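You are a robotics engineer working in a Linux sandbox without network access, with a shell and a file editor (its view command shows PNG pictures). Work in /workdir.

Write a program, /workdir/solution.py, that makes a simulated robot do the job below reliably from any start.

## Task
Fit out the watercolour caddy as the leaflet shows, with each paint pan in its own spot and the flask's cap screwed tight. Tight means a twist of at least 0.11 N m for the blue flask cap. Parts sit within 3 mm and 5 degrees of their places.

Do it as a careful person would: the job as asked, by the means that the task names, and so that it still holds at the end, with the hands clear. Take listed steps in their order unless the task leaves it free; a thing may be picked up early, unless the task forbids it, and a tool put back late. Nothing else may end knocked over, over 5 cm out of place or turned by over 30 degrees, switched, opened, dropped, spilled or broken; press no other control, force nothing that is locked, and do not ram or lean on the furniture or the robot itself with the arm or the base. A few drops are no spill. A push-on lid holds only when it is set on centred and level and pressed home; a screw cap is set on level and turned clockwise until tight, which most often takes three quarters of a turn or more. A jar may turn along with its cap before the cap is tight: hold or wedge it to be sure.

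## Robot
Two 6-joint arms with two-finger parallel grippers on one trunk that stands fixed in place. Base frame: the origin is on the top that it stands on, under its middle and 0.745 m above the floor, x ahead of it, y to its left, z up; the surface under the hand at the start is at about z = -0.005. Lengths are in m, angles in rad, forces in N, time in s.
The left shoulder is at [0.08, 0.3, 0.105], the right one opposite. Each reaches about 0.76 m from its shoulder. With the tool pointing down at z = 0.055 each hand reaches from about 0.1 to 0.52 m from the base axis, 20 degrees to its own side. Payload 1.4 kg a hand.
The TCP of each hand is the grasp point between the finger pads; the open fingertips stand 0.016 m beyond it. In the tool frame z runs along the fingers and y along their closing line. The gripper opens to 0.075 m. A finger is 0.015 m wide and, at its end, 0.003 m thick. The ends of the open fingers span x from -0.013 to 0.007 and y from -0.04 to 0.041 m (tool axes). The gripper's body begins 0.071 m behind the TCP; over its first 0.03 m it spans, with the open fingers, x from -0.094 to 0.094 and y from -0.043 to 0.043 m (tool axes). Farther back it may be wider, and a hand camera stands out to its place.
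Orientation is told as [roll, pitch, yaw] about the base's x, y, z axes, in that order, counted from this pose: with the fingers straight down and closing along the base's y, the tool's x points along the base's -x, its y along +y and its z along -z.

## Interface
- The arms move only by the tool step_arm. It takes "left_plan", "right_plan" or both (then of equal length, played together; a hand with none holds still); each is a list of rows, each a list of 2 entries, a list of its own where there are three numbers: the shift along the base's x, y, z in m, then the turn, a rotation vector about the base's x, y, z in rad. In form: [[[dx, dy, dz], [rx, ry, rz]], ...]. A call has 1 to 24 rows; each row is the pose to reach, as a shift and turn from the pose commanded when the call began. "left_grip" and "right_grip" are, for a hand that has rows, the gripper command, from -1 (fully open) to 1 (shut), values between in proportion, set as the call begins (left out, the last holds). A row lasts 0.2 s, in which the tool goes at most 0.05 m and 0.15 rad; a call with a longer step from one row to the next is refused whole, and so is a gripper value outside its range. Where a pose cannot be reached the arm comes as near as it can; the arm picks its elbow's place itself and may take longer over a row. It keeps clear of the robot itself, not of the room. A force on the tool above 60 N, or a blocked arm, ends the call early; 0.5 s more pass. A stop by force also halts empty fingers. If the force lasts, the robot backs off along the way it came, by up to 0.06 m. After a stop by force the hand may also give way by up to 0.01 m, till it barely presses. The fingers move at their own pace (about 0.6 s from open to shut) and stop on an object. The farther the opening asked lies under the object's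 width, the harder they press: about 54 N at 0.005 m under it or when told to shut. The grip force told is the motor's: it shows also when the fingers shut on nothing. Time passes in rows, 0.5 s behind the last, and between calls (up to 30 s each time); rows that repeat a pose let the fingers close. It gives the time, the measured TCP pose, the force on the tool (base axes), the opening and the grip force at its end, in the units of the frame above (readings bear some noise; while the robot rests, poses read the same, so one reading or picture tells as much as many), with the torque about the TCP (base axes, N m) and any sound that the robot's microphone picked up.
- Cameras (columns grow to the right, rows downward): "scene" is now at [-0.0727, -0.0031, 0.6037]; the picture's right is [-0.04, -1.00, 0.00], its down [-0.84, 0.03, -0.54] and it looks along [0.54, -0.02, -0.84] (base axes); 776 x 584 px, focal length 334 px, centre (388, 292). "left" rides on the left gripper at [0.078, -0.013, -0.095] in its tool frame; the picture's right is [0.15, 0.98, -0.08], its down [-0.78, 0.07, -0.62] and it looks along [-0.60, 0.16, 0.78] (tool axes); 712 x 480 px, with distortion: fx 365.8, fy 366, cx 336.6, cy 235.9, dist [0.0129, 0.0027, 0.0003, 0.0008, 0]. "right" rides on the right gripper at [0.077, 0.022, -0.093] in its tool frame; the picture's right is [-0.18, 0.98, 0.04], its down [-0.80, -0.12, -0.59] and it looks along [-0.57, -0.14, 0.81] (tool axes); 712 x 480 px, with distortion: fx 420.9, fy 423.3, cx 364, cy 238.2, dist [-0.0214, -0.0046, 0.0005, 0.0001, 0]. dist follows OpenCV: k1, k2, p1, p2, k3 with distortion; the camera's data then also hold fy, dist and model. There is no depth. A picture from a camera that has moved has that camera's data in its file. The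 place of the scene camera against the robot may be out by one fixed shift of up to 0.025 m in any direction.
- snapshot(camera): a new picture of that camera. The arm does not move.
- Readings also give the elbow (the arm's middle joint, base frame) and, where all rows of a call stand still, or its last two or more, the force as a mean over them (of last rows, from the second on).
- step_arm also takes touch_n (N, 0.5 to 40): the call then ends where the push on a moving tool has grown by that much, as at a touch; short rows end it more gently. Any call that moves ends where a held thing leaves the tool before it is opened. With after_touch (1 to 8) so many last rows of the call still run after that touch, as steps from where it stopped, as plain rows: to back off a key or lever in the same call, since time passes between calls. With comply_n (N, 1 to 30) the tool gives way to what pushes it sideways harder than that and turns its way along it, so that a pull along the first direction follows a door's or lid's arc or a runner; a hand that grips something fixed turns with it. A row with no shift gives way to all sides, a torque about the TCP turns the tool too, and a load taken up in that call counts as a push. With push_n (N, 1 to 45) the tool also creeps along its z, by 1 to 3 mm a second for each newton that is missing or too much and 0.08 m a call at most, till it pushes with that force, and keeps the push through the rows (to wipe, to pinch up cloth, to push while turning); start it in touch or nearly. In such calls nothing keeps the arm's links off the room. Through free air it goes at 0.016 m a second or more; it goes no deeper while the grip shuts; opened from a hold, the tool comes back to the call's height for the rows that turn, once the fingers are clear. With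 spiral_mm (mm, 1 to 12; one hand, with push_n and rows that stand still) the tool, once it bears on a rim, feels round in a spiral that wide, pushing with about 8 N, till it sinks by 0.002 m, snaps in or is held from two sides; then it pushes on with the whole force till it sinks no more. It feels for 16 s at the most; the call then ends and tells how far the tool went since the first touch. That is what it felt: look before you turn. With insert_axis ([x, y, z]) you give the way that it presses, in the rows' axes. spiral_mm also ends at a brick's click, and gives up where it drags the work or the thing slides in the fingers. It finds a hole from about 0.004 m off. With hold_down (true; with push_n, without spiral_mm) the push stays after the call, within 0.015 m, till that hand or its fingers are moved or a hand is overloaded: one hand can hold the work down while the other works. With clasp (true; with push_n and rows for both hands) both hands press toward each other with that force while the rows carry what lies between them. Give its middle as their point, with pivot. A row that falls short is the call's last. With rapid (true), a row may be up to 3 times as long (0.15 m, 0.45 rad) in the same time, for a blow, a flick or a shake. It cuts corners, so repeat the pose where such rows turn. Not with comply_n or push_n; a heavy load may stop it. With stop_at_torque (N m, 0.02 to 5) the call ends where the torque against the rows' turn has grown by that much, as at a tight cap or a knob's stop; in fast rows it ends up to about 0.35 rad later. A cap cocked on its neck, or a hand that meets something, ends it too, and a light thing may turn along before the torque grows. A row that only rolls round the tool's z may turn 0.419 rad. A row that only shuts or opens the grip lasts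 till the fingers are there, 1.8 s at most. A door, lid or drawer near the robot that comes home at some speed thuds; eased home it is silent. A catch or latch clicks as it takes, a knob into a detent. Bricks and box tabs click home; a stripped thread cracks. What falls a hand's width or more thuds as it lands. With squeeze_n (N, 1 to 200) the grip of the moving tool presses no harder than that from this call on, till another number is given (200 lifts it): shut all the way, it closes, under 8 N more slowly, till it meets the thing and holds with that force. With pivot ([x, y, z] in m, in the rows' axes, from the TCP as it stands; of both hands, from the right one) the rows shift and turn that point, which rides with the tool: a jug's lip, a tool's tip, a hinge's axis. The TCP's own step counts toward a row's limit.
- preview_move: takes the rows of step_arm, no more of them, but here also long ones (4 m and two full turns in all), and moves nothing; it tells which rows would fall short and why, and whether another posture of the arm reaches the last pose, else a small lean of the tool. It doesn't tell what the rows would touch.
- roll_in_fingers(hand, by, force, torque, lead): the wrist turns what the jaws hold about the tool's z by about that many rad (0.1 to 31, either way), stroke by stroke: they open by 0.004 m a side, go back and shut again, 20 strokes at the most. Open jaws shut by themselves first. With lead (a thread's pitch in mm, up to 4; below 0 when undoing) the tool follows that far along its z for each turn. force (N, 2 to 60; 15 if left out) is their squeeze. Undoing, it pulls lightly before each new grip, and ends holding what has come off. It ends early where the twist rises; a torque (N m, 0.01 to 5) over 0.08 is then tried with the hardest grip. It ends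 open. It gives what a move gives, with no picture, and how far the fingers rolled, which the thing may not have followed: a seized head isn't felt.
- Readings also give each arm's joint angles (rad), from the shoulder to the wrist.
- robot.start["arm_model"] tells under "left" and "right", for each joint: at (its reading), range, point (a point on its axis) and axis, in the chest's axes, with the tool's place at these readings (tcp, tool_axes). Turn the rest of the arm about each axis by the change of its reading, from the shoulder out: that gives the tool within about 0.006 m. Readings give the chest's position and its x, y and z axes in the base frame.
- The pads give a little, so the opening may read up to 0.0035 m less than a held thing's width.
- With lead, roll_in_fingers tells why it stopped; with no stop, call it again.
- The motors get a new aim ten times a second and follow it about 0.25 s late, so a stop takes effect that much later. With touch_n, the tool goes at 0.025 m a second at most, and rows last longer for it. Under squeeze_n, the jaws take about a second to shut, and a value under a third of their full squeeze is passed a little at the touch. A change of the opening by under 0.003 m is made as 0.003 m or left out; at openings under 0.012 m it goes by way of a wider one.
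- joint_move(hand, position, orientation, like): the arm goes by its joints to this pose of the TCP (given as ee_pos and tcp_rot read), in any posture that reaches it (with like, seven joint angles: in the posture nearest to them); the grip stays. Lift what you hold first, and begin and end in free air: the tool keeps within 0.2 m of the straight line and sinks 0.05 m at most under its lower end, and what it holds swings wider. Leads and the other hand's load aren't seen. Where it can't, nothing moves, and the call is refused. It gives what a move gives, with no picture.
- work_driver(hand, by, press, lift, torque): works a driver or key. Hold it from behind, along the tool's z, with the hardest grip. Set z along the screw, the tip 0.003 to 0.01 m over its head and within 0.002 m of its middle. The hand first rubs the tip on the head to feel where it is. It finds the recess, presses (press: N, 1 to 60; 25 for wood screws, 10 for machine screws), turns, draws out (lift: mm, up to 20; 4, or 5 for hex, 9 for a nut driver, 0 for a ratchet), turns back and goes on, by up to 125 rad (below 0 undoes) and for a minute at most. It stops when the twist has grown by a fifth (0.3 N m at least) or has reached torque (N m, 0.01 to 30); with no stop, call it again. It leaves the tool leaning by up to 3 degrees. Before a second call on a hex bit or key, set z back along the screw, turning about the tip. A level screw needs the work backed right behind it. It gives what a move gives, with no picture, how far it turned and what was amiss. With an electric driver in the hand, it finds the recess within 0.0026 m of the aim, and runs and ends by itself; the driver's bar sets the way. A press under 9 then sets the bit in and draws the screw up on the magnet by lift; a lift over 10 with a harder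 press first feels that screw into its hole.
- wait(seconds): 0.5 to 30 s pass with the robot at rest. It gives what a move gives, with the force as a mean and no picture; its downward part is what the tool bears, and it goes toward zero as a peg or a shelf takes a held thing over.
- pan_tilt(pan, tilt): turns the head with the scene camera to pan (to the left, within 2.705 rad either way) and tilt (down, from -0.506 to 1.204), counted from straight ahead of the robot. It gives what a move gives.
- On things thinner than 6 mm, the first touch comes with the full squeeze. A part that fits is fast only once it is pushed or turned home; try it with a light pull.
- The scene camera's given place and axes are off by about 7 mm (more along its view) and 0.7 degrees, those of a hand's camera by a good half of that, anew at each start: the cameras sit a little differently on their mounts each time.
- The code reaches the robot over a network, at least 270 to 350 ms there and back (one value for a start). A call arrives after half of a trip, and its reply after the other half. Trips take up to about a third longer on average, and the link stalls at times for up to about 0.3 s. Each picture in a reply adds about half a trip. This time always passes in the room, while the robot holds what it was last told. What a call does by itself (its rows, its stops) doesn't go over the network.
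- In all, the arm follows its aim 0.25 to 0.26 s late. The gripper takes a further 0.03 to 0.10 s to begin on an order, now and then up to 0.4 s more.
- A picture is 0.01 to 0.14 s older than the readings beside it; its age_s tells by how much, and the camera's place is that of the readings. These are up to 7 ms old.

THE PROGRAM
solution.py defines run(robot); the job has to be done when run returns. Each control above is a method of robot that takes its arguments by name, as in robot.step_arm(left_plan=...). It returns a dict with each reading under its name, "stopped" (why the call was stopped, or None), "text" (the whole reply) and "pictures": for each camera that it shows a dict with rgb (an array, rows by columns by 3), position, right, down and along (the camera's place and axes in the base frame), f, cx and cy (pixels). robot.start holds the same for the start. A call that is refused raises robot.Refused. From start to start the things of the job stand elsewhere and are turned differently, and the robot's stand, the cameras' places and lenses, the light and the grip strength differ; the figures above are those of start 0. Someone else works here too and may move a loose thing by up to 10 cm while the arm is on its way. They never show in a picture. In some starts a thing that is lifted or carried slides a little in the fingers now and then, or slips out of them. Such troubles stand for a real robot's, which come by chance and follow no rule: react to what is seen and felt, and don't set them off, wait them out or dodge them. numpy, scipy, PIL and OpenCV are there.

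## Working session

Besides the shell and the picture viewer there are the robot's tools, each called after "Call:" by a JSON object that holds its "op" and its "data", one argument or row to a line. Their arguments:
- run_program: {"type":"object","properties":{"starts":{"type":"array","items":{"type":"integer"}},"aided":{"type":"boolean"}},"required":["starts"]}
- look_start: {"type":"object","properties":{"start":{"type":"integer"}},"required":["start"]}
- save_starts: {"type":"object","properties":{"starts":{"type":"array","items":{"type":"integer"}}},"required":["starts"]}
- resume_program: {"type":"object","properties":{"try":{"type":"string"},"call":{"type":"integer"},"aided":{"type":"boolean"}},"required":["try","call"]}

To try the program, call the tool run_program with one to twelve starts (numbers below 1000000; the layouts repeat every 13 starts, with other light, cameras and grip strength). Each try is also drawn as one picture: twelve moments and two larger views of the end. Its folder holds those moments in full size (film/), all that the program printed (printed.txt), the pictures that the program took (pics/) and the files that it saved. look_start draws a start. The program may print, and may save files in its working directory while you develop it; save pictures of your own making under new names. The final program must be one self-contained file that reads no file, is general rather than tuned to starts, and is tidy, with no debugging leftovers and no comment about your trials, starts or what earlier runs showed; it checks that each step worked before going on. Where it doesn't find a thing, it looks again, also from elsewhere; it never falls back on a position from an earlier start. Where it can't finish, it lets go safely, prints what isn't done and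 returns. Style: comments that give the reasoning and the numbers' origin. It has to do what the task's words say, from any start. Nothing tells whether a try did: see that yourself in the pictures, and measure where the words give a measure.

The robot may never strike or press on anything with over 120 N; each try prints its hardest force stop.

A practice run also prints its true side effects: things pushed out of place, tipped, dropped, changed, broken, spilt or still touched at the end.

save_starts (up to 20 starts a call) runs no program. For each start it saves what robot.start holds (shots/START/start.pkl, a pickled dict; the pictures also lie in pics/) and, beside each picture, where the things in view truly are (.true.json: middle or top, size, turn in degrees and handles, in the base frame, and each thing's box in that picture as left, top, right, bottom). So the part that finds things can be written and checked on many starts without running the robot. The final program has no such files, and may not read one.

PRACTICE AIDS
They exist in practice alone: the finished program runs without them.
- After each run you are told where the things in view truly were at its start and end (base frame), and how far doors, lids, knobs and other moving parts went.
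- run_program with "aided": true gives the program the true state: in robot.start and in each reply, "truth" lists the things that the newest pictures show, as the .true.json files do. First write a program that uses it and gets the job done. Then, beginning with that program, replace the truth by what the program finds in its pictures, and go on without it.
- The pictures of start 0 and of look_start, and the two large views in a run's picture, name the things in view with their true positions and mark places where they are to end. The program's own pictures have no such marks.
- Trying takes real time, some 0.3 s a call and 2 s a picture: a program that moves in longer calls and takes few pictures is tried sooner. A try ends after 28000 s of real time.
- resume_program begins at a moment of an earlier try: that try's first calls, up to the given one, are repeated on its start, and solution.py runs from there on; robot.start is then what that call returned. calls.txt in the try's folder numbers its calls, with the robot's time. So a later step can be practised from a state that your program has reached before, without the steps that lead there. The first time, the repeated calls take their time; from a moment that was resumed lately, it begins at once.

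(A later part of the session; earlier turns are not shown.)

```bash
cd /workdir && wc -l src/* && cat src/i_job.py
```

```text
  129 src/a_geom.py
   73 src/b_edges.py
  205 src/c_view.py
  146 src/d_parts.py
  221 src/e_arm.py
  125 src/f_calib.py
  246 src/g_find.py
  118 src/h_plan.py
  466 src/i_job.py
 1729 total
# ---------------------------------------------------------------- the job

SQUEEZE = 25
TILT = 3  # mm by which a part goes into its pocket lower at one end than at the other
IN_HAND = trust((2, 0.7, 0.8), (0.7, 2, 0.7))
SLIPS = offsets((np.arange(-6, 6.1), 0, np.arange(-6, 6.1)), (0, np.arange(-12, 12.1, 3), 0))


class Job:
    def __init__(self, robot):
        self.robot, self.arms = robot, [Arm(robot, side) for side in ('left', 'right')]
        self.map, self.busy, self.target, self.undone = None, None, None, list(STEPS)
        JOB[0] = self  #dbg
        # The part in hand, its grip, its pose in the tool and the stance in which it was taken.
        self.load, self.grip, self.held, self.origin = None, None, None, None

    # -------------------------------------------------- getting about

    def park(self, arm):
        self.travel(arm, arm.tucked(-60 * DEG, 0.13))
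        self.busy = arm if self.load else None

    def travel(self, arm, goal, **options):
        """Go up, across above everything on the board, and down. The other arm makes way first."""
        if self.busy not in (None, arm):
            self.park(self.busy)
        self.busy = arm
        # Until all is found, reckon with the flask on top of the caddy.
        tallest = (max(solid.top() for solid in self.map.caddy_solids() + self.map.part_solids(self.load))
                   if self.map and not self.map.missing() else 0.085)
        height = tallest + 18 * MM + TIP + (self.load.kind.tips if self.load else 0)
        corners = [arm.raised(q, height - arm.tool(q)[2, 3]) for q in (arm.q, goal)]
        if min(arm.leeway(q) for q in np.linspace(*corners, 12)[1:-1]) < -0.01:
            # The camera would swing through the arm's foot, so the hand turns farther out.
            corners.insert(1, arm.tucked(np.mean(corners, 0)[0], height))
        arm.move(corners + [goal], **options)

    # -------------------------------------------------- looking

    def spot(self):
        """Pose and size of the caddy by the scene camera. The arms have to be parked."""
        for pan, tilt in ((0, 1.0), (0.3, 0.9), (-0.3, 0.9), (0, 1.2)):
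            self.robot.pan_tilt(pan=pan, tilt=tilt)
            found = spot_caddy(View(self.robot.snapshot(camera='scene')['pictures']['scene']))
            if found:
                return found
        raise Trouble('the caddy is not to be seen')

    def calibrate(self):
        for arm in self.arms:
            self.park(arm)
        (caddy, size), sightings = self.spot(), []
        self.truth0 = self.robot.truth  #dbg
        for arm in self.arms:
            self.busy = arm
            sightings += sight_caddy(arm, caddy, size)
            self.park(arm)
        if np.abs(difference(caddy, self.spot()[0]) / np.repeat((8 * MM, 2 * DEG), 3)).max() > 1:
            raise Trouble('the caddy was moved meanwhile')
        self.map = Workplace(caddy, size * fit_errors(sightings, caddy)[0])

    def lookouts(self):
        """Postures all over the board, with the fingers above the tallest part and clear of the leaflet."""
        for arm in self.arms:
            for radius, roll, lean in grid(np.arange(0.16, 0.5, 0.05), np.arange(-1.5, 1.6, 0.75), (-0.2, 0.05, 0.3)):
                ahead = arm.solve(pointing(arm.base() + (radius, 0, 0.122), roll, lean))
                for swing in np.arange(-1.5, 1.5, 0.05 / radius) if ahead is not None else ():
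                    q = ahead + swing * np.eye(6)[0]
                    tool = arm.tool(q)
                    if (tool[0, 3] > 0.16 and tool[1, 3] * np.sign(arm.base()[1]) > -0.05
                            and carry(inverse(self.map.board), tool[:3, 3])[0] < LEAFLET - 0.04):
                        yield arm, q

    def look_at(self, spots, times):
        """Take as few pictures as show each spot that many times, from new places each time."""
        postures = list(self.lookouts())
        cameras = np.array([arm.tool(q) @ arm.mount for arm, q in postures])
        marks = spots[:, None] + np.vstack([grid((-15, 15), (-15, 15), [10]), 50 * Z]) * MM
        shown = np.array([arm.would_see(q, marks.reshape(-1, 3)).reshape(len(spots), -1).all(1)
                          & (np.linalg.norm(spots - gaze(camera), axis=1) < GAZE_RADIUS - 0.015)
                          for (arm, q), camera in zip(postures, cameras)])
        # Of two views that show the same, the nearer is better.
        worth = shown / np.linalg.norm(spots - cameras[:, None, :3, 3], axis=2)
        for eye in self.map.eyes:
            worth[np.linalg.norm(cameras[:, :3, 3] - eye, axis=1) < 0.04] *= 0.8
        wanted, chosen = np.full(len(spots), times), []
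        while (worth @ wanted).max() > 0:
            chosen.append((worth @ wanted).argmax())
            wanted = (wanted - shown[chosen[-1]]).clip(0)
            self.map.eyes.append(cameras[chosen[-1], :3, 3])
            worth[np.linalg.norm(cameras[:, :3, 3] - self.map.eyes[-1], axis=1) < 0.05] = 0
        views = []
        while chosen:
            chosen.sort(key=lambda i: (postures[i][0] is self.busy, -np.abs(postures[i][1] - postures[i][0].q).sum()))
            arm, q = postures[chosen.pop()]
            self.travel(arm, q, opening=FULL_OPENING)
            views.append(arm.look())
        return views

    def survey(self, spots, least=0.62):
        """Look for the missing parts at these spots. A second round passes over what the first has found."""
        TAG[0] = 'survey'  #dbg
        views = self.look_at(spots, 3)
        for _ in range(2):
            self.map.identify(views, least)

    def find_all(self):
        """Search the whole board for the loose parts; while any is missing, again from other places.

        True parts have a merit of 0.65 or more and phantoms mostly of under 0.55; the bar sinks between these.
        """
        self.map.things = [thing for thing in self.map.things if thing.seated or thing.caught]
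        for least in (0.62, 0.59, 0.56):
            if self.map.missing():
                self.survey(self.map.spots(), least)

    # -------------------------------------------------- taking and setting

    def hover(self, stance, thing):
        """Go above a stance, high enough to clear all around by 12 mm, and take a picture."""
        arm, tool = stance.arm, stance.pose @ stance.grip.tool
        points = carry(tool, hand_points(stance.grip.width if self.load else FULL_OPENING))
        if self.load:
            points = np.vstack([points, carry(stance.pose, thing.kind.sole())])
        solids = self.map.solids_near(stance.pose, 0.15, self.load)
        rise = HOVER
        while clearance(points + rise * Z, solids) < 12 * MM:
            rise += 2 * MM
        self.travel(arm, arm.raised(arm.solve(tool), rise), opening=None if self.load else FULL_OPENING)
        return arm.look()

    def shut(self, thing, squeeze):
        self.busy.relax(0, squeeze_n=squeeze)
        if not -4.5 * MM < self.busy.opening - self.grip.width < 2 * MM:
            thing.seated = False
            raise Trouble(f'the fingers did not close on the {thing.name}')

    def take(self, thing, stance):
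        arm, grip, kind, name = stance.arm, stance.grip, thing.kind, thing.name
        self.grip = grip
        TAG[0] = 'take ' + thing.name  #dbg
        view = self.hover(stance, thing)
        found = self.map.track(view, thing) and np.linalg.norm((thing.pose - stance.pose)[:3, 3]) < 15 * MM
        # A part that is caught in its seat may stand too askew to be fitted, but the fingers will find it.
        if not (found or thing.caught):
            raise Trouble(f'the {name} is not where it was')
        thing.caught = False
        self.map.name_pans()
        note('COLOUR', name, getattr(thing, 'cost', None))  #dbg
        if thing.name != name or thing.doubtful:
            raise Trouble(f'from close by, that is not the {name}')
        hand = carry(stance.pose @ grip.tool, hand_points(grip.width + 2 * stance.gap))
        for other in self.map.things:
            if other is not thing and not other.seated and clearance(hand, other.solids()) < 15 * MM:
                self.map.track(view, other)
        stance = Planner(self.map, self.arms, thing).stance(arm, thing.pose, grip, TAKING_GAPS, stance.pose)
        if not stance:
            raise Trouble(f'there is no room for the fingers at the {thing.name}')
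        tool = stance.pose @ grip.tool
        arm.settle(nudged(tool, Z * (kind.box[2] - kind.tips + 6 * MM)), opening=grip.width + 2 * stance.gap)
        aim = tool
        for _ in range(3):
            arm.move(arm.through([aim]), 0.008, free=False)
            excess = arm.tool()[2, 3] - tool[2, 3]
            if abs(excess) < 1.2 * MM:
                break
            aim = nudged(aim, -0.7 * Z * np.clip(excess, -3 * MM, 3 * MM))
        if excess > 2.5 * MM:
            raise Trouble(f'the fingers did not get down beside the {thing.name}')
        self.shut(thing, SQUEEZE)
        # The fingers centre and square the part; along them it stays where it stood.
        stray = untwist(inverse(arm.tool()) @ tool) * (1, 0, 1, 0, 1, 0)
        note('stray', thing.name, (stray * 1e3).round(1), 'gap', stance.gap, 'cost', stance.cost, 'dw %.1f' % ((arm.opening - grip.width) * 1e3))  #dbg
        self.load, self.held, self.origin = thing, twist(stray) @ inverse(grip.tool), stance

    def release(self, gap):
        arm = self.busy
        arm.relax(self.grip.width + 2 * gap)
        self.load = None
        arm.move([arm.raised(arm.q, rise * HOVER) for rise in (0.5, 1.3)], 0.015)

    def sight_load(self, view):
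        """Measure how the part lies in the fingers now."""
        tool, kind = self.busy.tool(), self.load.kind
        fit = search(view, moved(kind.edges, self.held), tool, IN_HAND + kind.steady, (), SLIPS)
        note('held', self.load.name, fit.quality, fit.seen, (untwist(inverse(tool) @ fit.pose) * 1e3).round(1))  #dbg
        if fit.quality > 0.4:
            self.held = inverse(tool) @ fit.pose @ self.held
        self.load.pose = tool @ self.held

    def sight_seat(self, view, stance, name):
        """Measure the part and its seat in one picture, so that the camera's errors cancel."""
        self.sight_load(view)
        seat, period = self.map.track_caddy(view) @ frame(SEATS[name] * self.map.unit), self.load.kind.period
        # The turn about the vertical that was planned among the part's twins.
        turned = yaw_of(inverse(seat) @ stance.pose)
        return seat @ upright(NOWHERE, turned - (wrapped(turned, period) if period else 0))

    def set_down(self, stance):
        arm, thing = stance.arm, self.load
        TAG[0] = 'down ' + thing.name  #dbg
        self.sight_load(self.hover(stance, thing))
        tool = stance.pose @ inverse(self.held)
        arm.move(arm.through([nudged(tool, height * MM * Z) for height in (10, -3)]), 0.008, free=False)
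        if arm.tool()[2, 3] - tool[2, 3] > 7 * MM:
            self.map.bumps += thing.kind.solids(stance.pose)
            raise Trouble(f'something lies where the {thing.name} was to be put down')
        self.release(stance.gap)
        thing.pose = stance.pose

    def way_in(self, seat, corner, *keys):
        """Tool poses for the part tilted toward a corner of its seat, given by its signs in the caddy.

        A key holds: mm toward that corner, mm of the part's lowest point over the seat's rim, the
        share of the full tilt, and a turn that swings its ends by so many mm. Two rows lie between keys.
        """
        kind = self.load.kind
        toward = seat[:3, :3].T @ self.map.caddy[:3, :3] @ (*corner, 0) * (1, 1, 0)
        low_point = toward * kind.box / 2 * (1 if kind.period else np.sqrt(0.5))
        tilt = np.cross(Z, toward * TILT * (1 + kind.play) * MM / kind.box)
        rows = [keys[0]] + [row for a, b in zip(keys, keys[1:]) for row in np.linspace(a, b, 4)[1:]]
        return [seat @ frame(low_point + Z * kind.depth + (toward * (ahead + np.sign(ahead) * kind.play) + Z * height) * MM,
                             turn(tilt * share))
                @ upright(-low_point, 2 * swing * MM / kind.box[:2].max()) @ inverse(self.held)
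                for ahead, height, share, swing in rows]

    def lead(self, seat, corner, *keys):
        """Lead the part through these keys, in touch. Returns how many mm it is then above its seat."""
        arm = self.busy
        # The farther the arm reaches the softer it is (1.5 N/mm at 0.12 m, 0.8 at 0.25 m) and the deeper it aims.
        deeper = 0.01 * (np.linalg.norm(seat[:3, 3] - arm.base()) - 0.25)
        arm.play(arm.through(self.way_in(nudged(seat, -deeper * Z), corner, *keys)), free=False)
        return (inverse(seat) @ arm.tool() @ self.held)[2, 3] / MM

    def entries(self, seat, name):
        """The corners that the arm can lead the part in by, each with the mm by which to come down short."""
        options, fence = [], self.load.kind.fence
        for corner in {'cap': [(0, 0)], 'brush': [(0, 1), (0, -1)]}.get(name, [(1, 1), (-1, -1), (-1, 1), (1, -1)]):
            low, *_, high = self.way_in(seat, corner, (-6, fence + 3, 1, 0), (-6, fence + 10, 1, 0))
            points = carry(low, np.vstack([hand_points(self.grip.width), carry(self.held, self.load.kind.sole())]))
            q = self.busy.solve(high, self.busy.q)
            if q is not None and self.busy.leeway(q) > 0.02:
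                # Two seated pans are only 5 mm apart.
                options.append((corner, 6 if clearance(points, self.map.solids_near(seat, 0.1, self.load)) > 0 else 3))
        return sorted(options, key=lambda option: -option[1])

    def feel_rim(self, seat, corner, short):
        """Lower the tilted part till its underside rests on the rim; return the seat corrected by that.

        A picture leaves 3 mm of doubt along the line of sight. The height of the touch removes it.
        """
        arm = self.busy
        for depth in (6, 9):
            tool, = self.way_in(seat, corner, (-short, -depth, 1, 0))
            arm.move(arm.through([tool]), 0.004, free=False)
            height = (arm.tool()[2, 3] - tool[2, 3]) / MM - depth
            stage(self, seat, corner, 'touch')  #dbg
            # In free air the arm comes to rest within 2 mm of its command.
            if height + depth > 3:
                break
        error = height + 0.8 * TILT  # the rim meets the underside about that far above its lowest point
        sight = (arm.tool() @ arm.mount - seat)[:3, 3]
        note('FELT', error)  #dbg
        return nudged(seat, sight / sight[2] * error * MM * (0.7, 0.7, 1)) if error < 5 else None

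    def insert(self, stance, name):
        """Lead the part into its seat by one corner.

        A pocket leaves 0.6 mm a side, and the arm is good to about 2 mm. So the part comes down tilted
        and short of its place. Then the soft arm draws the low corner against the pocket's walls with
        about 2 N, half of what would shift the caddy, and levels the part with a wiggle till it sinks.
        """
        arm, kind = stance.arm, self.load.kind
        TAG[0] = 'insert ' + name  #dbg
        seen, floor = self.sight_seat(self.hover(stance, self.load), stance, name), -kind.depth / MM
        for corner, short in (self.entries(seen, name) * 4)[:4]:
            start = (-short, kind.fence + 6, 1, 0)
            arm.settle(*self.way_in(seen, corner, start))
            seen = self.sight_seat(arm.look(), stance, name)
            stage(self, seen, corner, 'look', False)  #dbg
            above, = self.way_in(seen, corner, start)
            if np.linalg.norm(difference(arm.tool(), above)[:2]) > 1.5 * MM:
                arm.settle(above)
            seat = self.feel_rim(seen, corner, short) if any(corner) else seen
            if seat is not None:
                self.lead(seat, corner, (-short, -4, 1, 0), (0, -5, 1, 0), (6, -5.5, 1, 0))
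                stage(self, seat, corner, 'drag')  #dbg
                left = self.lead(seat, corner, (6, -5.5, 1, 0), (6, -6.5, 0.5, 0.5), (6, -7.5, 0.25, -0.5),
                                 (5, -8.5, 0, 0.3), (0, floor - 4, 0, 0))
                stage(self, seat, corner, 'press')  #dbg
                note('PRESSED', name, corner, (untwist(inverse(seat) @ arm.tool() @ self.held) * 1e3).round(1), arm.force)  #dbg
                # The height is good to about 2 mm, and the cap stays 3.5 mm up on its thread.
                if left < max(-0.6 * floor, 3.5):
                    return
            arm.move([arm.raised(arm.q, max(above[2, 3] - arm.tool()[2, 3], 6 * MM))], 0.008)
        raise Trouble(f'the {name} did not go in')

    def screw(self, cap):
        """Turn the cap clockwise, stroke by stroke, until the wrist feels it tight.

        The twist reads right to 0.03 N m, so 0.2 is safely more than the 0.11 asked for. The grip
        begins light, so that the fingers slip on the cap before the caddy turns or the thread strips.
        """
        stroke = Planner(self.map, self.arms, cap).stroke()
        arm, self.grip = stroke[0].arm, stroke[0].grip
        TAG[0] = 'screw'  #dbg
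        note('STROKE', arm.side, self.grip.label, len(stroke))  #dbg
        centre = carry(self.map.track_caddy(self.hover(stroke[0], cap)), SEATS['cap'] * self.map.unit)
        # The cap sinks by 3.5 mm on its thread; the soft arm follows it from a command below that.
        back, forth = ([frame(centre + Z * height * MM, each.pose[:3, :3]) @ self.grip.tool for each in stroke]
                       for height in (2, -2))
        squeeze, wide = 14, self.grip.width + 2 * stroke[0].gap
        for _ in range(300 // len(stroke)):  # 30 rad, more than twice the thread
            arm.settle(back[0], opening=wide)
            self.shut(cap, squeeze)
            for part in np.array_split(forth[1:], len(forth) // 4):
                arm.move(arm.through(part), free=False, squeeze_n=squeeze)
                note('TURN', squeeze, arm.moment)  #dbg
                if arm.moment[2] > 0.2:
                    print(f'The cap is tight at {arm.moment[2]:.2f} N m.')
                    return self.release(stroke[0].gap)
                squeeze += 5 * (arm.moment[2] > 0.09)
            arm.relax(wide)
            arm.move(arm.through(back[::-1]))
        raise Trouble('the cap does not get tight')

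    def check(self, thing):
        """Make sure by eye that the part just left is in its seat; if in doubt, from more places."""
        TAG[0] = 'check ' + thing.name  #dbg
        self.busy.relax(FULL_OPENING)
        view = self.busy.look()
        # From where the hand left it, the brush shows with one end only.
        sure = thing.name != 'brush' and self.map.sits(view, self.map.track_caddy(view, thing), thing)
        if not sure and self.inspect([thing]):
            thing.unseat()
            raise Trouble(f'the {thing.name} does not sit in its place')

    def inspect(self, things):
        """Those of the seated parts that most of several new views show out of place."""
        votes = np.zeros(len(things))
        ends = np.vstack([carry(thing.pose, np.outer((-0.4, 0.4), Y * thing.kind.box)) for thing in things])
        for view in self.look_at(ends, 3):
            caddy = self.map.track_caddy(view, things[0])
            votes += [{True: 1, False: -1, None: 0}[self.map.sits(view, caddy, thing)] for thing in things]
        note('VOTES', votes)  #dbg
        return [thing for thing, vote in zip(things, votes) if vote < 0]

    # -------------------------------------------------- the steps

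    def part_for(self, name):
        """The part for a seat, or None. Of two loose racks, the nearer."""
        return min((thing for thing in self.map.things if thing.name in (name, name.split()[-1])
                    and thing.name != 'pan' and not thing.doubtful),
                   key=lambda thing: np.linalg.norm(thing.pose[:3, 3] - self.map.seat(name)[:3, 3]), default=None)

    def fit_in(self, name):
        self.target = thing = self.part_for(name)
        if thing is None:
            raise Trouble(f'the {name} is not to be seen')
        for stopovers in count():
            if thing.seated:
                break
            take, put, final = Planner(self.map, self.arms, thing).route(self.map.seat(name), stopovers < 2)
            note('ROUTE', name, take.arm.side, final, take.cost, put.cost, take.grip.label)  #dbg
            self.take(thing, take)
            if final:
                self.insert(put, name)
                thing.pose, thing.name, thing.seated = self.map.seat(name), name, True
                self.release(put.gap)
            else:
                self.set_down(put)
        if name == 'cap':
            self.screw(thing)
        self.check(thing)

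    def let_go(self):
        """Put what is in the hand on free board, or else back where it was, and lift the hand clear."""
        arm = self.busy
        if self.load:
            arm.relax(0)
            if arm.opening > self.grip.width - 4.5 * MM:
                return self.set_down(Planner(self.map, self.arms, self.load).stopover(arm, self.grip) or self.origin)
            self.load.pose, self.load = upright(arm.tool()[:3, 3] * (1, 1, 0)), None
        if arm:
            arm.relax(arm.opening + 5 * MM)
            arm.move([arm.raised(arm.q, rise * (0.1 - arm.tool()[2, 3])) for rise in (0.3, 1)], 0.015)

    def recover(self, thorough):
        """Empty the hand and find the part again: nearby, or with all other loose parts anew."""
        thing = self.target
        if thing and self.busy and self.grip:
            self.map.failures.append((self.busy.side, self.grip.label))
        if self.map.caddy_lost:
            self.park(self.busy or self.arms[0])
            self.map.move_caddy(self.spot()[0])
        self.let_go()
        if thing in self.map.things and not (thing.seated or thing.caught):
            self.map.things.remove(thing)
            self.map.lost_kind, where, spots = thing.kind, thing.pose[:3, 3] * (1, 1, 0), self.map.spots()
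            # It can have been moved by 0.1 m.
            self.survey(np.vstack([where, spots[np.linalg.norm(spots - where, axis=1) < 0.12]]))
        if thorough or thing is None or self.map.missing():
            self.find_all()

    def persist(self, what, action):
        """Try an action up to five times, tidying up in between."""
        for attempt in range(5):
            try:
                if attempt and self.map:
                    self.recover(attempt > 1)
                return action()
            except Trouble as trouble:
                print(f'While {what}: {trouble}.')
                note('TROUBLE', trouble); self.map and checkpoint(self, 'trouble')  #dbg
        raise Trouble(f'{what} did not succeed')

    def review(self):
        """Look over the finished caddy, and put back on the list what two inspections find out of place.

        The racks and the flask hardly show by now, but what they carry tells where they are.
        """
        suspects = [thing for thing in self.map.things if thing.kind.name not in ('rack', 'flask')]
        for _ in range(2):
            suspects = suspects and self.inspect(suspects)
        for thing in suspects:
            thing.unseat()
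        self.undone = sorted((thing.name for thing in suspects), key=STEPS.index)

    def prepare(self):
        self.persist('measuring the caddy', self.calibrate)
        checkpoint(self, 'calib'); self.robot.pan_tilt(pan=2.0, tilt=0.0); self.robot.snapshot(camera='scene')  #dbg
        self.persist('searching the board', self.find_all)
        self.map.outline_area()
        checkpoint(self, 'survey')  #dbg

    def assemble(self):
        for _ in range(2):
            for name in list(self.undone):
                self.map.failures = []
                self.persist(f'fitting the {name}', lambda: self.fit_in(name))
                self.undone.remove(name)
                checkpoint(self, name)  #dbg
            TAG[0] = 'final'  #dbg
            self.persist('looking the caddy over', self.review)
            if not self.undone:
                return

    def withdraw(self):
        self.let_go()
        if self.busy:
            self.park(self.busy)


def run(robot):
    job = Job(robot)
    try:
        job.prepare()
        job.assemble()
    except Exception as reason:  # whatever went wrong, the hand must still let go
        print(f'Giving up: {reason}.')
        import traceback; traceback.print_exc()  #dbg
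    try:
        job.withdraw()
    except Trouble as reason:
        print(f'The hands may not be clear: {reason}.')
    print('Not done: ' + ', '.join(job.undone) if job.undone else 'The caddy is fitted out.')
```

```bash
cd /workdir && cat dev/build.py dev/dbg.py dev/x3.py | head -220; ls runs | tail -12
```

```text
import sys,glob,re
parts=[open(f).read().strip('\n') for f in sorted(glob.glob('/workdir/src/*.py'))]
text='\n\n\n'.join(parts)+'\n'
if sys.argv[1:]==['final']:
    text=''.join(l for l in text.splitlines(True) if not l.rstrip().endswith('#dbg'))
else:
    text+='\n\n'+open('/workdir/dev/dbg.py').read()+''.join('\n\n'+open(f).read() for f in sys.argv[1:])
compile(text,'solution.py','exec'); open('/workdir/solution.py','w').write(text); print(len(text.splitlines()),'lines')
import pickle, time as _time, sys as _sys
np.set_printoptions(precision=3, suppress=True, linewidth=220)
_LOG = None; _CALLS = [0]; _STORE = []
def note(*a):
    global _LOG
    if _LOG is None: _LOG = open('notes.txt', 'w') if 'runs' in __import__('os').getcwd() else _sys.stdout
    print(f'[{_CALLS[0]}]', *[round(x, 3) if isinstance(x, float) else x for x in a], file=_LOG, flush=True)
def store(*a):
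    with open('store.pkl', 'ab') as f: pickle.dump((_CALLS[0],) + a, f)
class Counted:
    def __init__(s, r): s.r = r; s.start = r.start; s.Refused = r.Refused; s.last = r.start; s.truth = r.start.get('truth')
    def __getattr__(s, n):
        def f(**kw):
            r = getattr(s.r, n)(**kw); _CALLS[0] += 1; s.last = r if n != 'snapshot' else s.last
            if n == 'snapshot': _PIC[0] = r['pictures'][kw['camera']]
            if n == 'snapshot' and r.get('truth'): s.truth = r['truth']
            for l in r['text'].split('\n'):
                if n != 'snapshot' and not l.startswith(('left_', 'right_', 'time_s', 'chest', 'head pan', 'left joints allow', 'right joints allow')) and l.strip(): note('TEXT', l)
            return r
        return f
_PIC = [None]
def packed():
    return {k: (cv2.imencode('.jpg', np.asarray(v), [1, 96, cv2.IMWRITE_JPEG_SAMPLING_FACTOR, cv2.IMWRITE_JPEG_SAMPLING_FACTOR_444])[1] if k == 'rgb' else v) for k, v in _PIC[0].items()}
TAG = ['']; JOB = [None]
def checkpoint(job, name):
    keep = job.robot; job.robot = None
    for a in job.arms: a.robot = None; a.sample_view.image = None
    def plain(o):
        if isinstance(o, (Job, Arm, Workplace, Thing, View, Solid)): return {'__c': type(o).__name__, **{k: plain(v) for k, v in o.__dict__.items()}}
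        if isinstance(o, Kind): return {'__k': o.name}
        if isinstance(o, Stance): return None
        if isinstance(o, Grip): return {"__g": tuple(o)}
        if isinstance(o, list): return [plain(v) for v in o]
        if isinstance(o, dict): return {k: plain(v) for k, v in o.items()}
        return o
    store('check', name, plain(job)); note('CHECKPOINT', name, 'cpu %.0f' % _time.process_time(), 't %.0f' % keep.last['time_s'])
    job.robot = keep
    for a in job.arms: a.robot = keep
def revive(state, robot):
    kinds = {n: Kind(n, state['map']['unit']) for n in Kind.TABLE}
    def back(o):
        if isinstance(o, dict) and '__k' in o: return kinds[o['__k']]
        if isinstance(o, dict) and '__c' in o:
            r = object.__new__(globals()[o['__c']]); r.__dict__.update({k: back(v) for k, v in o.items() if k != '__c'}); return r
        if isinstance(o, dict) and "__g" in o: return Grip(*(o["__g"] + (0,))[:4])
        if isinstance(o, list): return [back(v) for v in o]
        if isinstance(o, dict): return {k: back(v) for k, v in o.items()}
        return o
    job = back(state); job.robot = robot; JOB[0] = job
    for a in job.arms: a.robot = robot
    if job.busy: job.busy = [a for a in job.arms if a.side == job.busy.side][0]
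    for t in job.map.things: t.colours = [paint_costs(np.exp(c[1] - c[2])) if isinstance(c, tuple) else c for c in t.colours]
    for t in job.map.things: t.__dict__.setdefault('caught', False)
    for k, v in dict(caddy_lost=False, lost_kind=None, bumps=[], failures=[]).items(): job.map.__dict__.setdefault(k, v)
    job.__dict__.setdefault('undone', [n for n in STEPS if not any(t.seated and t.name == n for t in job.map.things)]); job.__dict__.setdefault('origin', None)
    for k in ("load", "target"):
        if getattr(job, k, None) and job.map.things: setattr(job, k, min(job.map.things, key=lambda t: np.abs(t.pose - getattr(job, k).pose).sum()))
    return job
def true_offset(job, name):
    T = (job.robot and job.robot.truth) or (); c = [t for t in T if 'caddy' in t['name']]
    key = {'far': 'rack', 'near': 'rack', 'flask': 'water flask'}.get(name.split()[0], name.replace(' pan', ' paint pan'))
    if not c: return None
    c = c[0]; C = upright((*c['centre'][:2], c['foot_top_z'][0]), np.radians(c['yaw'] + 90))
    o = [(((carry(inverse(C), (*t['centre'][:2], t['foot_top_z'][0] if name != 'brush' else t['centre'][2] - 6 * job.map.unit)) - SEATS[name] * job.map.unit) * 1e3).round(1), t['tilt']) for t in T if key in t['name']]
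    return ('TRUE', *min(o, key=lambda e: np.linalg.norm(e[0]))) if o else None
def resume(robot, run, name, nth=0):
    its = []
    with open(f'/workdir/runs/{run}/store.pkl', 'rb') as f:
        while True:
            try: it = pickle.load(f)
            except EOFError: break
            if it[1] == 'check' and it[2] == name: its.append(it)
    _CALLS[0] = its[nth][0]; cv2.setNumThreads(1)
    return revive(its[nth][3], Counted(robot))
def truths(job, *keys):
    return [(t['name'], t['centre'], t.get('yaw'), t.get('tilt'), t.get('foot_top_z'), t.get('size')) for t in job.robot.truth or () if any(k in t['name'] for k in keys)]
STAGES = [False]
def stage(job, seat, corner, tag, snap=True):
    arm = job.busy; name = TAG[0].split(' ', 1)[1]
    P = arm.tool() @ job.held; R = job.map.caddy[:3, :3]
    est = (carry(P, Z * job.load.kind.box[2] / 2) - seat[:3, 3]) @ R; est[2] = (carry(inverse(seat) @ P, job.load.kind.sole())[:, 2]).min()
    if snap and STAGES[0]: arm.snapshot()
    note('STAGE', name, arm.side, job.grip.label, corner, tag, (est * 1e3).round(1), true_offset(job, name) if STAGES[0] or not snap else '', arm.force)
_run = run
def run(robot):
    cv2.setNumThreads(1); _run(Counted(robot)); robot.pan_tilt(pan=0.3, tilt=1.0)
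027_start80
027_start81
027_start82
027_start83
028_start72
029_start74
029_start78
029_start79
029_start80
029_start81
029_start82
029_start83
```

```bash
cd /workdir && cat src/g_find.py src/h_plan.py
```

```text
# ---------------------------------------------------------------- finding parts

# How well a calibrated arm knows the pose of a standing part: searched for, or seen before.
STANDING = trust((15, 15, 1), (0.7, 0.7, 20))
KNOWN = trust((4, 4, 2), (0.7, 0.7, 3))
NEARBY = offsets((np.arange(-9, 9.1, 1.5), np.arange(-9, 9.1, 1.5), 0), (0, 0, (-3, -1.5, 0, 1.5, 3)))
# Red, green and blue of each paint as a share of the pan's white shell, seen without glare.
PAINTS = {'yellow': (1.04, 0.95, 0.25), 'orange': (0.97, 0.58, 0.22), 'red': (0.91, 0.3, 0.26),
          'pink': (1.02, 0.69, 0.86), 'purple': (0.56, 0.36, 0.74), 'blue': (0.28, 0.4, 0.84),
          'teal': (0.26, 0.75, 0.76), 'green': (0.4, 0.67, 0.33), 'beige': (0.97, 0.84, 0.59),
          'brown': (0.59, 0.39, 0.31), 'grey': (0.71, 0.72, 0.76), 'black': (0.33, 0.32, 0.32)}
# How a part's top differs from what is round it (the brush's handle from its ferrule), as weights
# on log red, green and blue; and about half of the least difference that was measured.
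COLOUR_MARKS = {'rack': ((-1, -1, -1), 0.7), 'cup': ((-1, -1, -1), 0.6), 'cap': ((-1, 0, 1), 0.2),
                'eraser': ((1, -1, 0), 0.04), 'brush': ((1, -1, 0), 0.15)}
# The leaflet's foot is at least this far beyond the caddy's middle. It leans back by 30 degrees.
LEAFLET = 0.2
GAZE_RADIUS = 0.16


def gaze(camera):
    """The middle of what a hand camera shows of the board. The fingers fill its lower corners."""
    ray = camera[:3, :3] @ (0, -0.3, 1)
    return camera[:3, 3] - ray * camera[2, 3] / ray[2]


def candidates(view, kind, centre, half, count, yaws=None):
    """Rough poses at which a part's outline lies on picture edges, near `centre` and at its height."""
    cell = (2.5 if kind.box.max() > 0.1 else 1.5) * MM
    if yaws is None:
        # Between two yaws the ends move by about two cells.
        yaws = np.arange(0, min(kind.period, np.pi) or 1e-3, 4 * cell / kind.box[:2].max())
    plan = Plan(view, centre, half + kind.box[:2].max() * 0.6, centre[2] + kind.level, cell)
    poses = [upright((x, y, centre[2]), yaw) for score, x, y, yaw in plan.match(kind.outline, yaws, count, 12 * MM, half)
             if score > 0.22]
    if kind.period > np.pi:
        poses = [pose @ upright(Y * shift * MM, yaw) for pose in poses for yaw in (0, np.pi) for shift in range(-12, 13, 6)]
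    return poses


def colour_at(view, points):
    """Median log colour at those of the points that show."""
    pixels = view.project(points)
    pixels = pixels[view.shows(pixels)]
    return np.log(np.median(view.colours(pixels), 0) + 10) if len(pixels) else np.full(3, np.nan)


def colour_fits(view, kind, pose):
    if kind.name not in COLOUR_MARKS:
        return True
    own = kind.sole() * 0.8 + Z * kind.level
    other = ring(NOWHERE, 1, 'foot')[:, :3] * (0.7 * kind.box + 12 * MM)
    if kind.name == 'brush':
        own, other = (grid([0], np.linspace(*span, 9), [6]) * kind.unit for span in ((-33, 20), (-58, -43)))
    weights, least = COLOUR_MARKS[kind.name]
    return (colour_at(view, carry(pose, own)) - colour_at(view, carry(pose, other))) @ weights > least


def paint_costs(colour):
    """How badly each paint explains a colour, given as a share of the shell's: -2 log likelihood.

    Brightness varies by 7 % and each channel by 0.03. Glare adds light of a less certain colour.
    """
    gain, glare = grid(np.linspace(0.75, 1.25, 21), np.linspace(0, 0.9, 19)).T[:, :, None, None]
    paints, spread = np.array(list(PAINTS.values())), 0.03 + 0.1 * glare
    miss = colour - gain * np.sqrt(paints ** 2 + glare ** 2 * (1 - paints ** 2))
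    costs = (((miss / spread) ** 2 + 2 * np.log(spread)).sum(2) + ((gain[..., 0] - 1) / 0.07) ** 2).min(0)
    return (costs - costs.min()).clip(0, 40)  # one odd picture must not outweigh all others


def merit(view, kind, fit):
    """How sure one picture makes it that the part is at the fitted pose, from 0 to 1."""
    return fit.quality * min(1, 0.3 + fit.seen) * (1 if colour_fits(view, kind, fit.pose) else 0.7)


def same_place(kind, a, b, shift, angle):
    turned = abs(wrapped(yaw_of(a) - yaw_of(b), kind.period)) if kind.period else 0
    return np.linalg.norm(a[:2, 3] - b[:2, 3]) < shift and turned < angle


class Thing:
    """A part, by what is known of it."""

    def __init__(self, kind, pose):
        self.kind, self.pose, self.name, self.seated = kind, pose, kind.name, False
        self.colours, self.doubtful = [], False  # a pan's paint_costs in each view, and whether they belie its name
        self.caught = False  # whether it was left in its seat but did not sink home

    def solids(self):
        return self.kind.solids(self.pose)

    def unseat(self):
        """Note that it is caught half way in and has to be taken up again. A screwed cap must not be pulled."""
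        if self.name != 'cap':
            self.seated, self.caught, self.pose = False, True, nudged(self.pose, Z * self.kind.depth / 2)

    def sample_colour(self, view, fit):
        if self.kind.name == 'pan' and fit.quality > 0.6 and fit.seen > 0.7:
            paint = colour_at(view, carry(fit.pose, self.kind.sole() * 0.65 + Z * self.kind.level))
            shell = view.project(carry(fit.pose, rim(14.7 * Z, (30.9, 19.9), 1.5)[:, :3] * self.kind.unit))
            self.colours.append(paint_costs(np.exp(paint) / (np.percentile(view.colours(shell), 80, axis=0) + 10)))


class Workplace:
    """The map: where the caddy and the parts are."""

    def __init__(self, caddy, size):
        self.caddy = self.board = caddy
        self.leaflet = Solid(caddy @ frame((LEAFLET, -0.4, 0), turn(-Y * 60 * DEG)), np.array([0.6, 0.52, 0]))
        self.unit = size * MM
        self.kinds = {name: Kind(name, self.unit) for name in Kind.TABLE}
        self.things, self.area, self.eyes = [], None, []  # eyes: where the camera has searched from
        self.caddy_lost, self.lost_kind, self.bumps = False, None, []  # bumps: solids that were felt but not seen
        self.failures = []  # the arms and grips with which the present step went wrong

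    def seat(self, name):
        return self.caddy @ frame(SEATS[name] * self.unit)

    def caddy_solids(self):
        return [Solid(self.caddy @ frame(np.r_[centre, 0] * self.unit), np.array(size) * self.unit)
                for centre, size in CADDY_SOLIDS]

    def part_solids(self, *without):
        return [solid for thing in self.things if thing not in without for solid in thing.solids()]

    def solids_near(self, pose, reach, *without):
        return [solid for solid in [self.leaflet] + self.caddy_solids() + self.part_solids(*without)
                if solid.distance(pose[None, :3, 3])[0] < reach]

    def spots(self):
        """Points all over the board beside and behind the caddy."""
        spots = carry(self.board, grid(np.arange(-0.09, 0.18, 0.05), np.arange(-0.8, 0.8, 0.05), [0]))
        return spots[(np.abs(spots[:, 1]) < 0.51) & (self.caddy_solids()[0].distance(spots) > 0.01)]

    def outline_area(self):
        """Note the part of the board that things stand on."""
        corners = grid((-105, 105), (-140, 140), [0]) * self.unit
        points = [carry(self.caddy, corners)] + [carry(thing.pose, thing.kind.sole()) for thing in self.things]
        self.area = cv2.convexHull(np.vstack(points)[:, :2].astype(np.float32))

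    def missing(self):
        return [kind for kind in self.kinds.values() if sum(thing.kind is kind for thing in self.things) < kind.count]

    def has_room(self, kind, pose):
        """Whether a part could stand there: on something, beside what is known and in front of the leaflet."""
        core = carry(pose, kind.sole() * 0.8 + Z * 5 * MM)
        room = clearance(core, self.caddy_solids() + self.part_solids())
        return room > -2 * MM and min(room, pose[2, 3]) < 12 * MM and clearance(core, [self.leaflet]) > 5 * MM

    def guesses(self, view):
        """(merit, kind, pose) of whatever looks like one of the missing parts in a view."""
        for kind in self.missing():
            # The brush lies on a rest. A part that got lost may also be on the deck or on a rack.
            for level in {6.5 * (kind.name == 'brush'), *(0, DECK, DECK + 10) * (kind is self.lost_kind)}:
                poses = candidates(view, kind, gaze(view.pose) + Z * level * self.unit, GAZE_RADIUS, 20)
                for pose in [pose for pose in poses if self.has_room(kind, pose)][:{'pan': 9, 'brush': 20}.get(kind.name, 3)]:
                    fit = Fit(view, kind.edges, pose, STANDING + kind.steady)
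                    yield merit(view, kind, fit), kind, fit.pose

    def identify(self, views, least):
        """Enter those guesses in the map that take up free room and have that mean merit in three views."""
        guesses, tried = [guess for view in views for guess in self.guesses(view)], []
        for worth, kind, pose in sorted(guesses, key=lambda guess: -guess[0]):
            if worth < 0.5 or any(thing.kind is kind and same_place(kind, thing.pose, pose, 5 * MM, 8 * DEG)
                                  for _, thing in tried):
                continue
            thing, merits = Thing(kind, pose), [0.4, 0.4]
            for view in views:
                if view.shows(view.project(carry(pose, kind.outline[:, :3]))).mean() > 0.4:
                    fit = Fit(view, kind.edges, pose, KNOWN, reaches=(8, 5, 3, 2))
                    merits.append(merit(view, kind, fit))
                    thing.sample_colour(view, fit)
            thing.merits = np.sort(merits[2:])[::-1]  #dbg
            tried.append((np.sort(merits)[-3:].mean(), thing))
        for worth, thing in sorted(tried, key=lambda entry: -entry[0]):
            free = self.has_room(thing.kind, thing.pose)
            if worth > 0.5 and free: note('guess', thing.name, worth, thing.merits[:6], 'free' * bool(free), 'TAKEN' * bool(free and worth > least and thing.kind in self.missing()), (carry(inverse(self.board), thing.pose[:3, 3]) * 1e3).round(1), round(yaw_of(thing.pose) / DEG))  #dbg
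            if free and worth > least and thing.kind in self.missing():
                self.things.append(thing)
        self.name_pans()

    def name_pans(self):
        """Share out the colours that are not yet seated among the loose pans."""
        pans = [thing for thing in self.things if thing.colours and not thing.seated]
        seated = [thing.name for thing in self.things if thing.seated]
        free = [index for index, colour in enumerate(PAINTS) if f'{colour} pan' not in seated]
        costs = np.array([np.mean(pan.colours, 0)[free] for pan in pans]).reshape(len(pans), len(free))
        for row, column in zip(*linear_sum_assignment(costs)):
            pans[row].name = f'{list(PAINTS)[free[column]]} pan'
            # The right paint's cost stays within 1 of the least; the next paint's is mostly over 10.
            pans[row].doubtful = costs[row, column] - costs[row].min() > 6
            pans[row].cost = costs[row, column], np.sort(np.r_[costs[row], 99])[:2]  #dbg

    def locate(self, view, thing, edges, expected, prior):
        """The best fit of a part near an expected pose, or whole repeats beside it."""
        blockers = self.part_solids(thing)
        fit = search(view, edges, expected, prior, blockers, NEARBY)
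        rivals = [Fit(view, edges, fit.pose @ frame(shift * Y), prior, blockers) for shift in thing.kind.repeats]
        # On a true edge 0.8 of the samples match and on bare board none, so each counts from 0.4.
        return max([fit] + rivals, key=lambda each: each.count * (each.quality - 0.4 + 0.03 * (each is fit)))

    def track(self, view, thing):
        """Correct a loose part's pose from a close view. Returns whether it was found."""
        # A small part's height comes out 2 mm wrong in a picture, the board's only 1 mm by the arm.
        fit = self.locate(view, thing, thing.kind.edges, thing.pose, trust((4, 4, 0.6), (0.7, 0.7, 3)) + thing.kind.steady)
        note('track', thing.name, fit.quality, fit.seen, (difference(thing.pose, fit.pose) * 1e3).round(1), 'z %.1f' % (fit.pose[2, 3] * 1e3))  #dbg
        found = fit.quality > 0.5 and fit.seen > 0.3
        if found:
            thing.pose = upright(fit.pose[:3, 3], yaw_of(fit.pose))
            thing.sample_colour(view, fit)
        return found

    def track_caddy(self, view, doubted=None):
        """The caddy's pose as this view shows it, by its own edges and those of the parts surely in it."""
        seated = [thing for thing in self.things if thing.seated]
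        empty = [edges for name, edges in POCKET_EDGES.items() if all(thing.name != name for thing in seated)]
        models = [(None, scaled(np.vstack([DECK_EDGES] + empty), self.unit))]
        models += [(thing, moved(thing.kind.seated_edges, inverse(self.caddy) @ thing.pose))
                   for thing in seated if thing is not doubted]
        edges = np.vstack([model[Trace(view, model, self.caddy, self.part_solids(owner)).index] for owner, model in models])
        fit = search(view, edges, self.caddy, trust((5, 5, 2.5), (0.8, 0.8, 3)), (), NEARBY)
        note('caddy', fit.quality, fit.count, (difference(self.caddy, fit.pose) * 1e3).round(1))  #dbg
        if fit.quality < 0.45 or fit.count < 30:
            self.caddy_lost = True
            raise Trouble('the caddy is not where it was')
        self.move_caddy(upright(fit.pose[:3, 3] * (1, 1, 0), yaw_of(fit.pose)))
        return fit.pose

    def sits(self, view, caddy, thing):
        """Whether a view with the caddy at that pose shows the part in its seat; None if it cannot tell.

        A part that is caught on its pocket's rim shows at least 2.8 mm off.
        """
        seat = caddy @ frame(SEATS[thing.name] * self.unit)
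        fit = self.locate(view, thing, thing.kind.seated_edges, seat, trust((4, 4, 1), (1, 1, 3)))
        if fit.seen > 0.3:
            points = fit.trace.points
            off = np.percentile(np.linalg.norm(carry(fit.pose, points) - carry(seat, points), axis=1), 80)
            note('SEATED', thing.name, fit.quality, fit.seen, 'off', off * 1e3, (untwist(inverse(seat) @ fit.pose) * 1e3).round(1), true_offset(JOB[0], thing.name))  #dbg
            return bool(fit.quality > 0.4 and off < (2.5 + 0.4 * thing.kind.play) * MM)

    def move_caddy(self, pose):
        for thing in self.things:
            if thing.seated:
                thing.pose = pose @ inverse(self.caddy) @ thing.pose
        self.caddy, self.caddy_lost = pose, False
# ---------------------------------------------------------------- choosing how to take and set a part

# `tool` is the tool's pose in the part's frame, `width` what lies between the fingers.
Grip = namedtuple('Grip', 'tool width cost label')
# An arm holding a part at `pose`; `gap` is how far each open finger stands off the part there.
Stance = namedtuple('Stance', 'cost arm grip pose gap')
HOVER = 28 * MM  # the hand comes and goes straight over this height at least
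TAKING_GAPS, LEAVING_GAPS = np.array([6, 4.5, 3, 2]) * MM, np.array([4, 2.5]) * MM


def by_cost(options):
    return sorted(filter(None, options), key=lambda option: option[0])


def grips(kind):
    """Ways to hold a part across two opposite sides. A tool that leans about that line reaches elsewhere."""
    for quarter in range(round(kind.period / (90 * DEG)) or 1):
        width = kind.box[1 - quarter % 2]
        for lean in (0, 0.25, -0.25, 0.5, -0.5) if width < FULL_OPENING - 12 * MM else ():
            # The fingertips are 7 mm wide to either side; the lower corner keeps its height.
            tips = pointing(Z * (kind.tips + 7 * MM * abs(np.sin(lean))), quarter * 90 * DEG, lean)
            yield Grip(tips @ frame(-TIP * Z), width, 10 * lean ** 2, (quarter, lean))


def stance(arm, kind, poses, grip, solids, gaps):
    """The cheapest stance at any of the poses, or None.

    Each of these costs 1: a gap of 2.5 mm, room of 4 mm round the hand, a leeway of 0.06 rad, and an
    elbow within 0.7 rad of straight, where the arm misses its aim by 5 mm.
    """
    options = []
    for pose in poses if np.linalg.norm(poses[0][:3, 3] - arm.base()) < 0.6 else ():
        tool = pose @ grip.tool
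        q = arm.solve(tool)
        above = None if q is None else arm.solve(nudged(tool, HOVER * Z), q)
        for gap in gaps if above is not None else ():
            # What the part stands in or on is always close under the fingertips; 5 mm higher it is not.
            points = carry(tool, hand_points(grip.width + 2 * gap))
            points[:, 2] = points[:, 2].clip(points[:, 2].min() + 5 * MM)
            room, leeway = clearance(points, solids), min(arm.leeway(q), arm.leeway(above))
            if room > 0.8 * MM:
                cost = grip.cost + (2.5 * MM / gap) ** 2 + (4 * MM / room) ** 2 + 0.06 / leeway + (0.7 / q[2]) ** 3
                options.append(Stance(cost, arm, grip, pose, gap))
    return min(options, key=lambda option: option.cost, default=None)


class Planner:
    """Plans the way of one part on the present map."""

    def __init__(self, workplace, arms, thing):
        self.map, self.arms, self.thing, self.kind = workplace, arms, thing, thing.kind

    def stance(self, arm, pose, grip, gaps, like=None):
        """The best stance for the part at this pose; with `like`, turned much as in that one."""
        grip = grip._replace(cost=grip.cost + self.map.failures.count((arm.side, grip.label)))
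        poses = [twin for twin in self.kind.twins(pose) if like is None or abs(yaw_of(inverse(like) @ twin)) < 20 * DEG]
        return poses and stance(arm, self.kind, poses, grip, self.map.solids_near(pose, 0.12, self.thing), gaps)

    def free_places(self):
        """Poses with 20 mm of free board all round, first those that both arms reach best.

        They lie among the places where things first stood, for only there is surely board.
        """
        spots = [spot for spot in grid(np.arange(0.1, 0.5, 0.02), np.arange(-0.5, 0.5, 0.02), [0])
                 if cv2.pointPolygonTest(self.map.area, tuple(spot[:2]), True) > 0.02]
        solids = self.map.caddy_solids() + self.map.part_solids(self.thing) + self.map.bumps
        for spot in sorted(spots, key=lambda spot: max(np.linalg.norm(spot - arm.base()) for arm in self.arms)):
            for yaw in np.arange(0, self.kind.period or 1e-3, 15 * DEG) if clearance(spot[None], solids) > 0.02 else ():
                sole = carry(upright(spot, yaw), self.kind.sole())
                if clearance(sole, solids) > 0.02 and all(cv2.pointPolygonTest(self.map.area, tuple(point[:2]), False) > 0
                                                          for point in sole[[0, -1]]):
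                    yield upright(spot, yaw)

    def stopover(self, arm, grip, onward=None):
        """A stance to put the part down on the board, where the stance `onward` can take over."""
        options = []
        for pose in self.free_places():
            put = self.stance(arm, pose, grip, LEAVING_GAPS)
            take = put and (self.stance(onward.arm, pose, onward.grip, TAKING_GAPS) if onward else put)
            if take:
                options.append((put.cost + take.cost, put))
            if len(options) == 12:
                break
        return by_cost(options)[0][1] if options else None

    def route(self, seat, may_stop_over):
        """Stances to take the part and to set it, and whether the second is the seat or a stopover."""
        takes, sets, direct = [], [], []
        for arm in self.arms:
            for grip in grips(self.kind):
                takes.append(self.stance(arm, self.thing.pose, grip, TAKING_GAPS))
                sets.append(self.stance(arm, seat, grip, LEAVING_GAPS))
                if takes[-1] and sets[-1]:
                    direct.append((takes[-1].cost + sets[-1].cost, takes[-1], sets[-1], True))
        # A stopover allows another arm and another grip at the seat, for the price of handling twice.
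        relayed = [(take.cost + put.cost + 2.5, take, put, False) for take in by_cost(takes)[:2] for put in by_cost(sets)[:2]]
        for _, take, put, final in by_cost(direct + relayed * may_stop_over):
            put = put if final else self.stopover(take.arm, take.grip, put)
            if put:
                return take, put, final
        raise Trouble(f'no arm can take the {self.thing.name} to its seat')

    def stroke(self):
        """The longest clockwise row of stances, 0.1 rad apart, in which one arm can turn the part where it is."""
        solids, strokes = self.map.solids_near(self.thing.pose, 0.15, self.thing), []
        for arm in self.arms:
            position = self.thing.pose[:3, 3]
            for grip in grips(self.kind):
                row = []
                for roll in np.arange(1.9, -1.95, -0.1):
                    here = stance(arm, self.kind, [upright(position, arm.bearing(position) + roll)], grip, solids, [8 * MM])
                    row = row + [here] if here and here.cost < grip.cost + 2 else []
                    # More than half a turn at a time gains little, and an upright hand is worth some length.
                    strokes.append((np.mean([each.cost for each in row] or 9) - 0.1 * min(len(row), 30), row[-30:]))
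        stroke = by_cost(strokes)[0][1]
        if len(stroke) < 4:
            raise Trouble(f'no arm can turn the {self.thing.name}')
        return stroke
```

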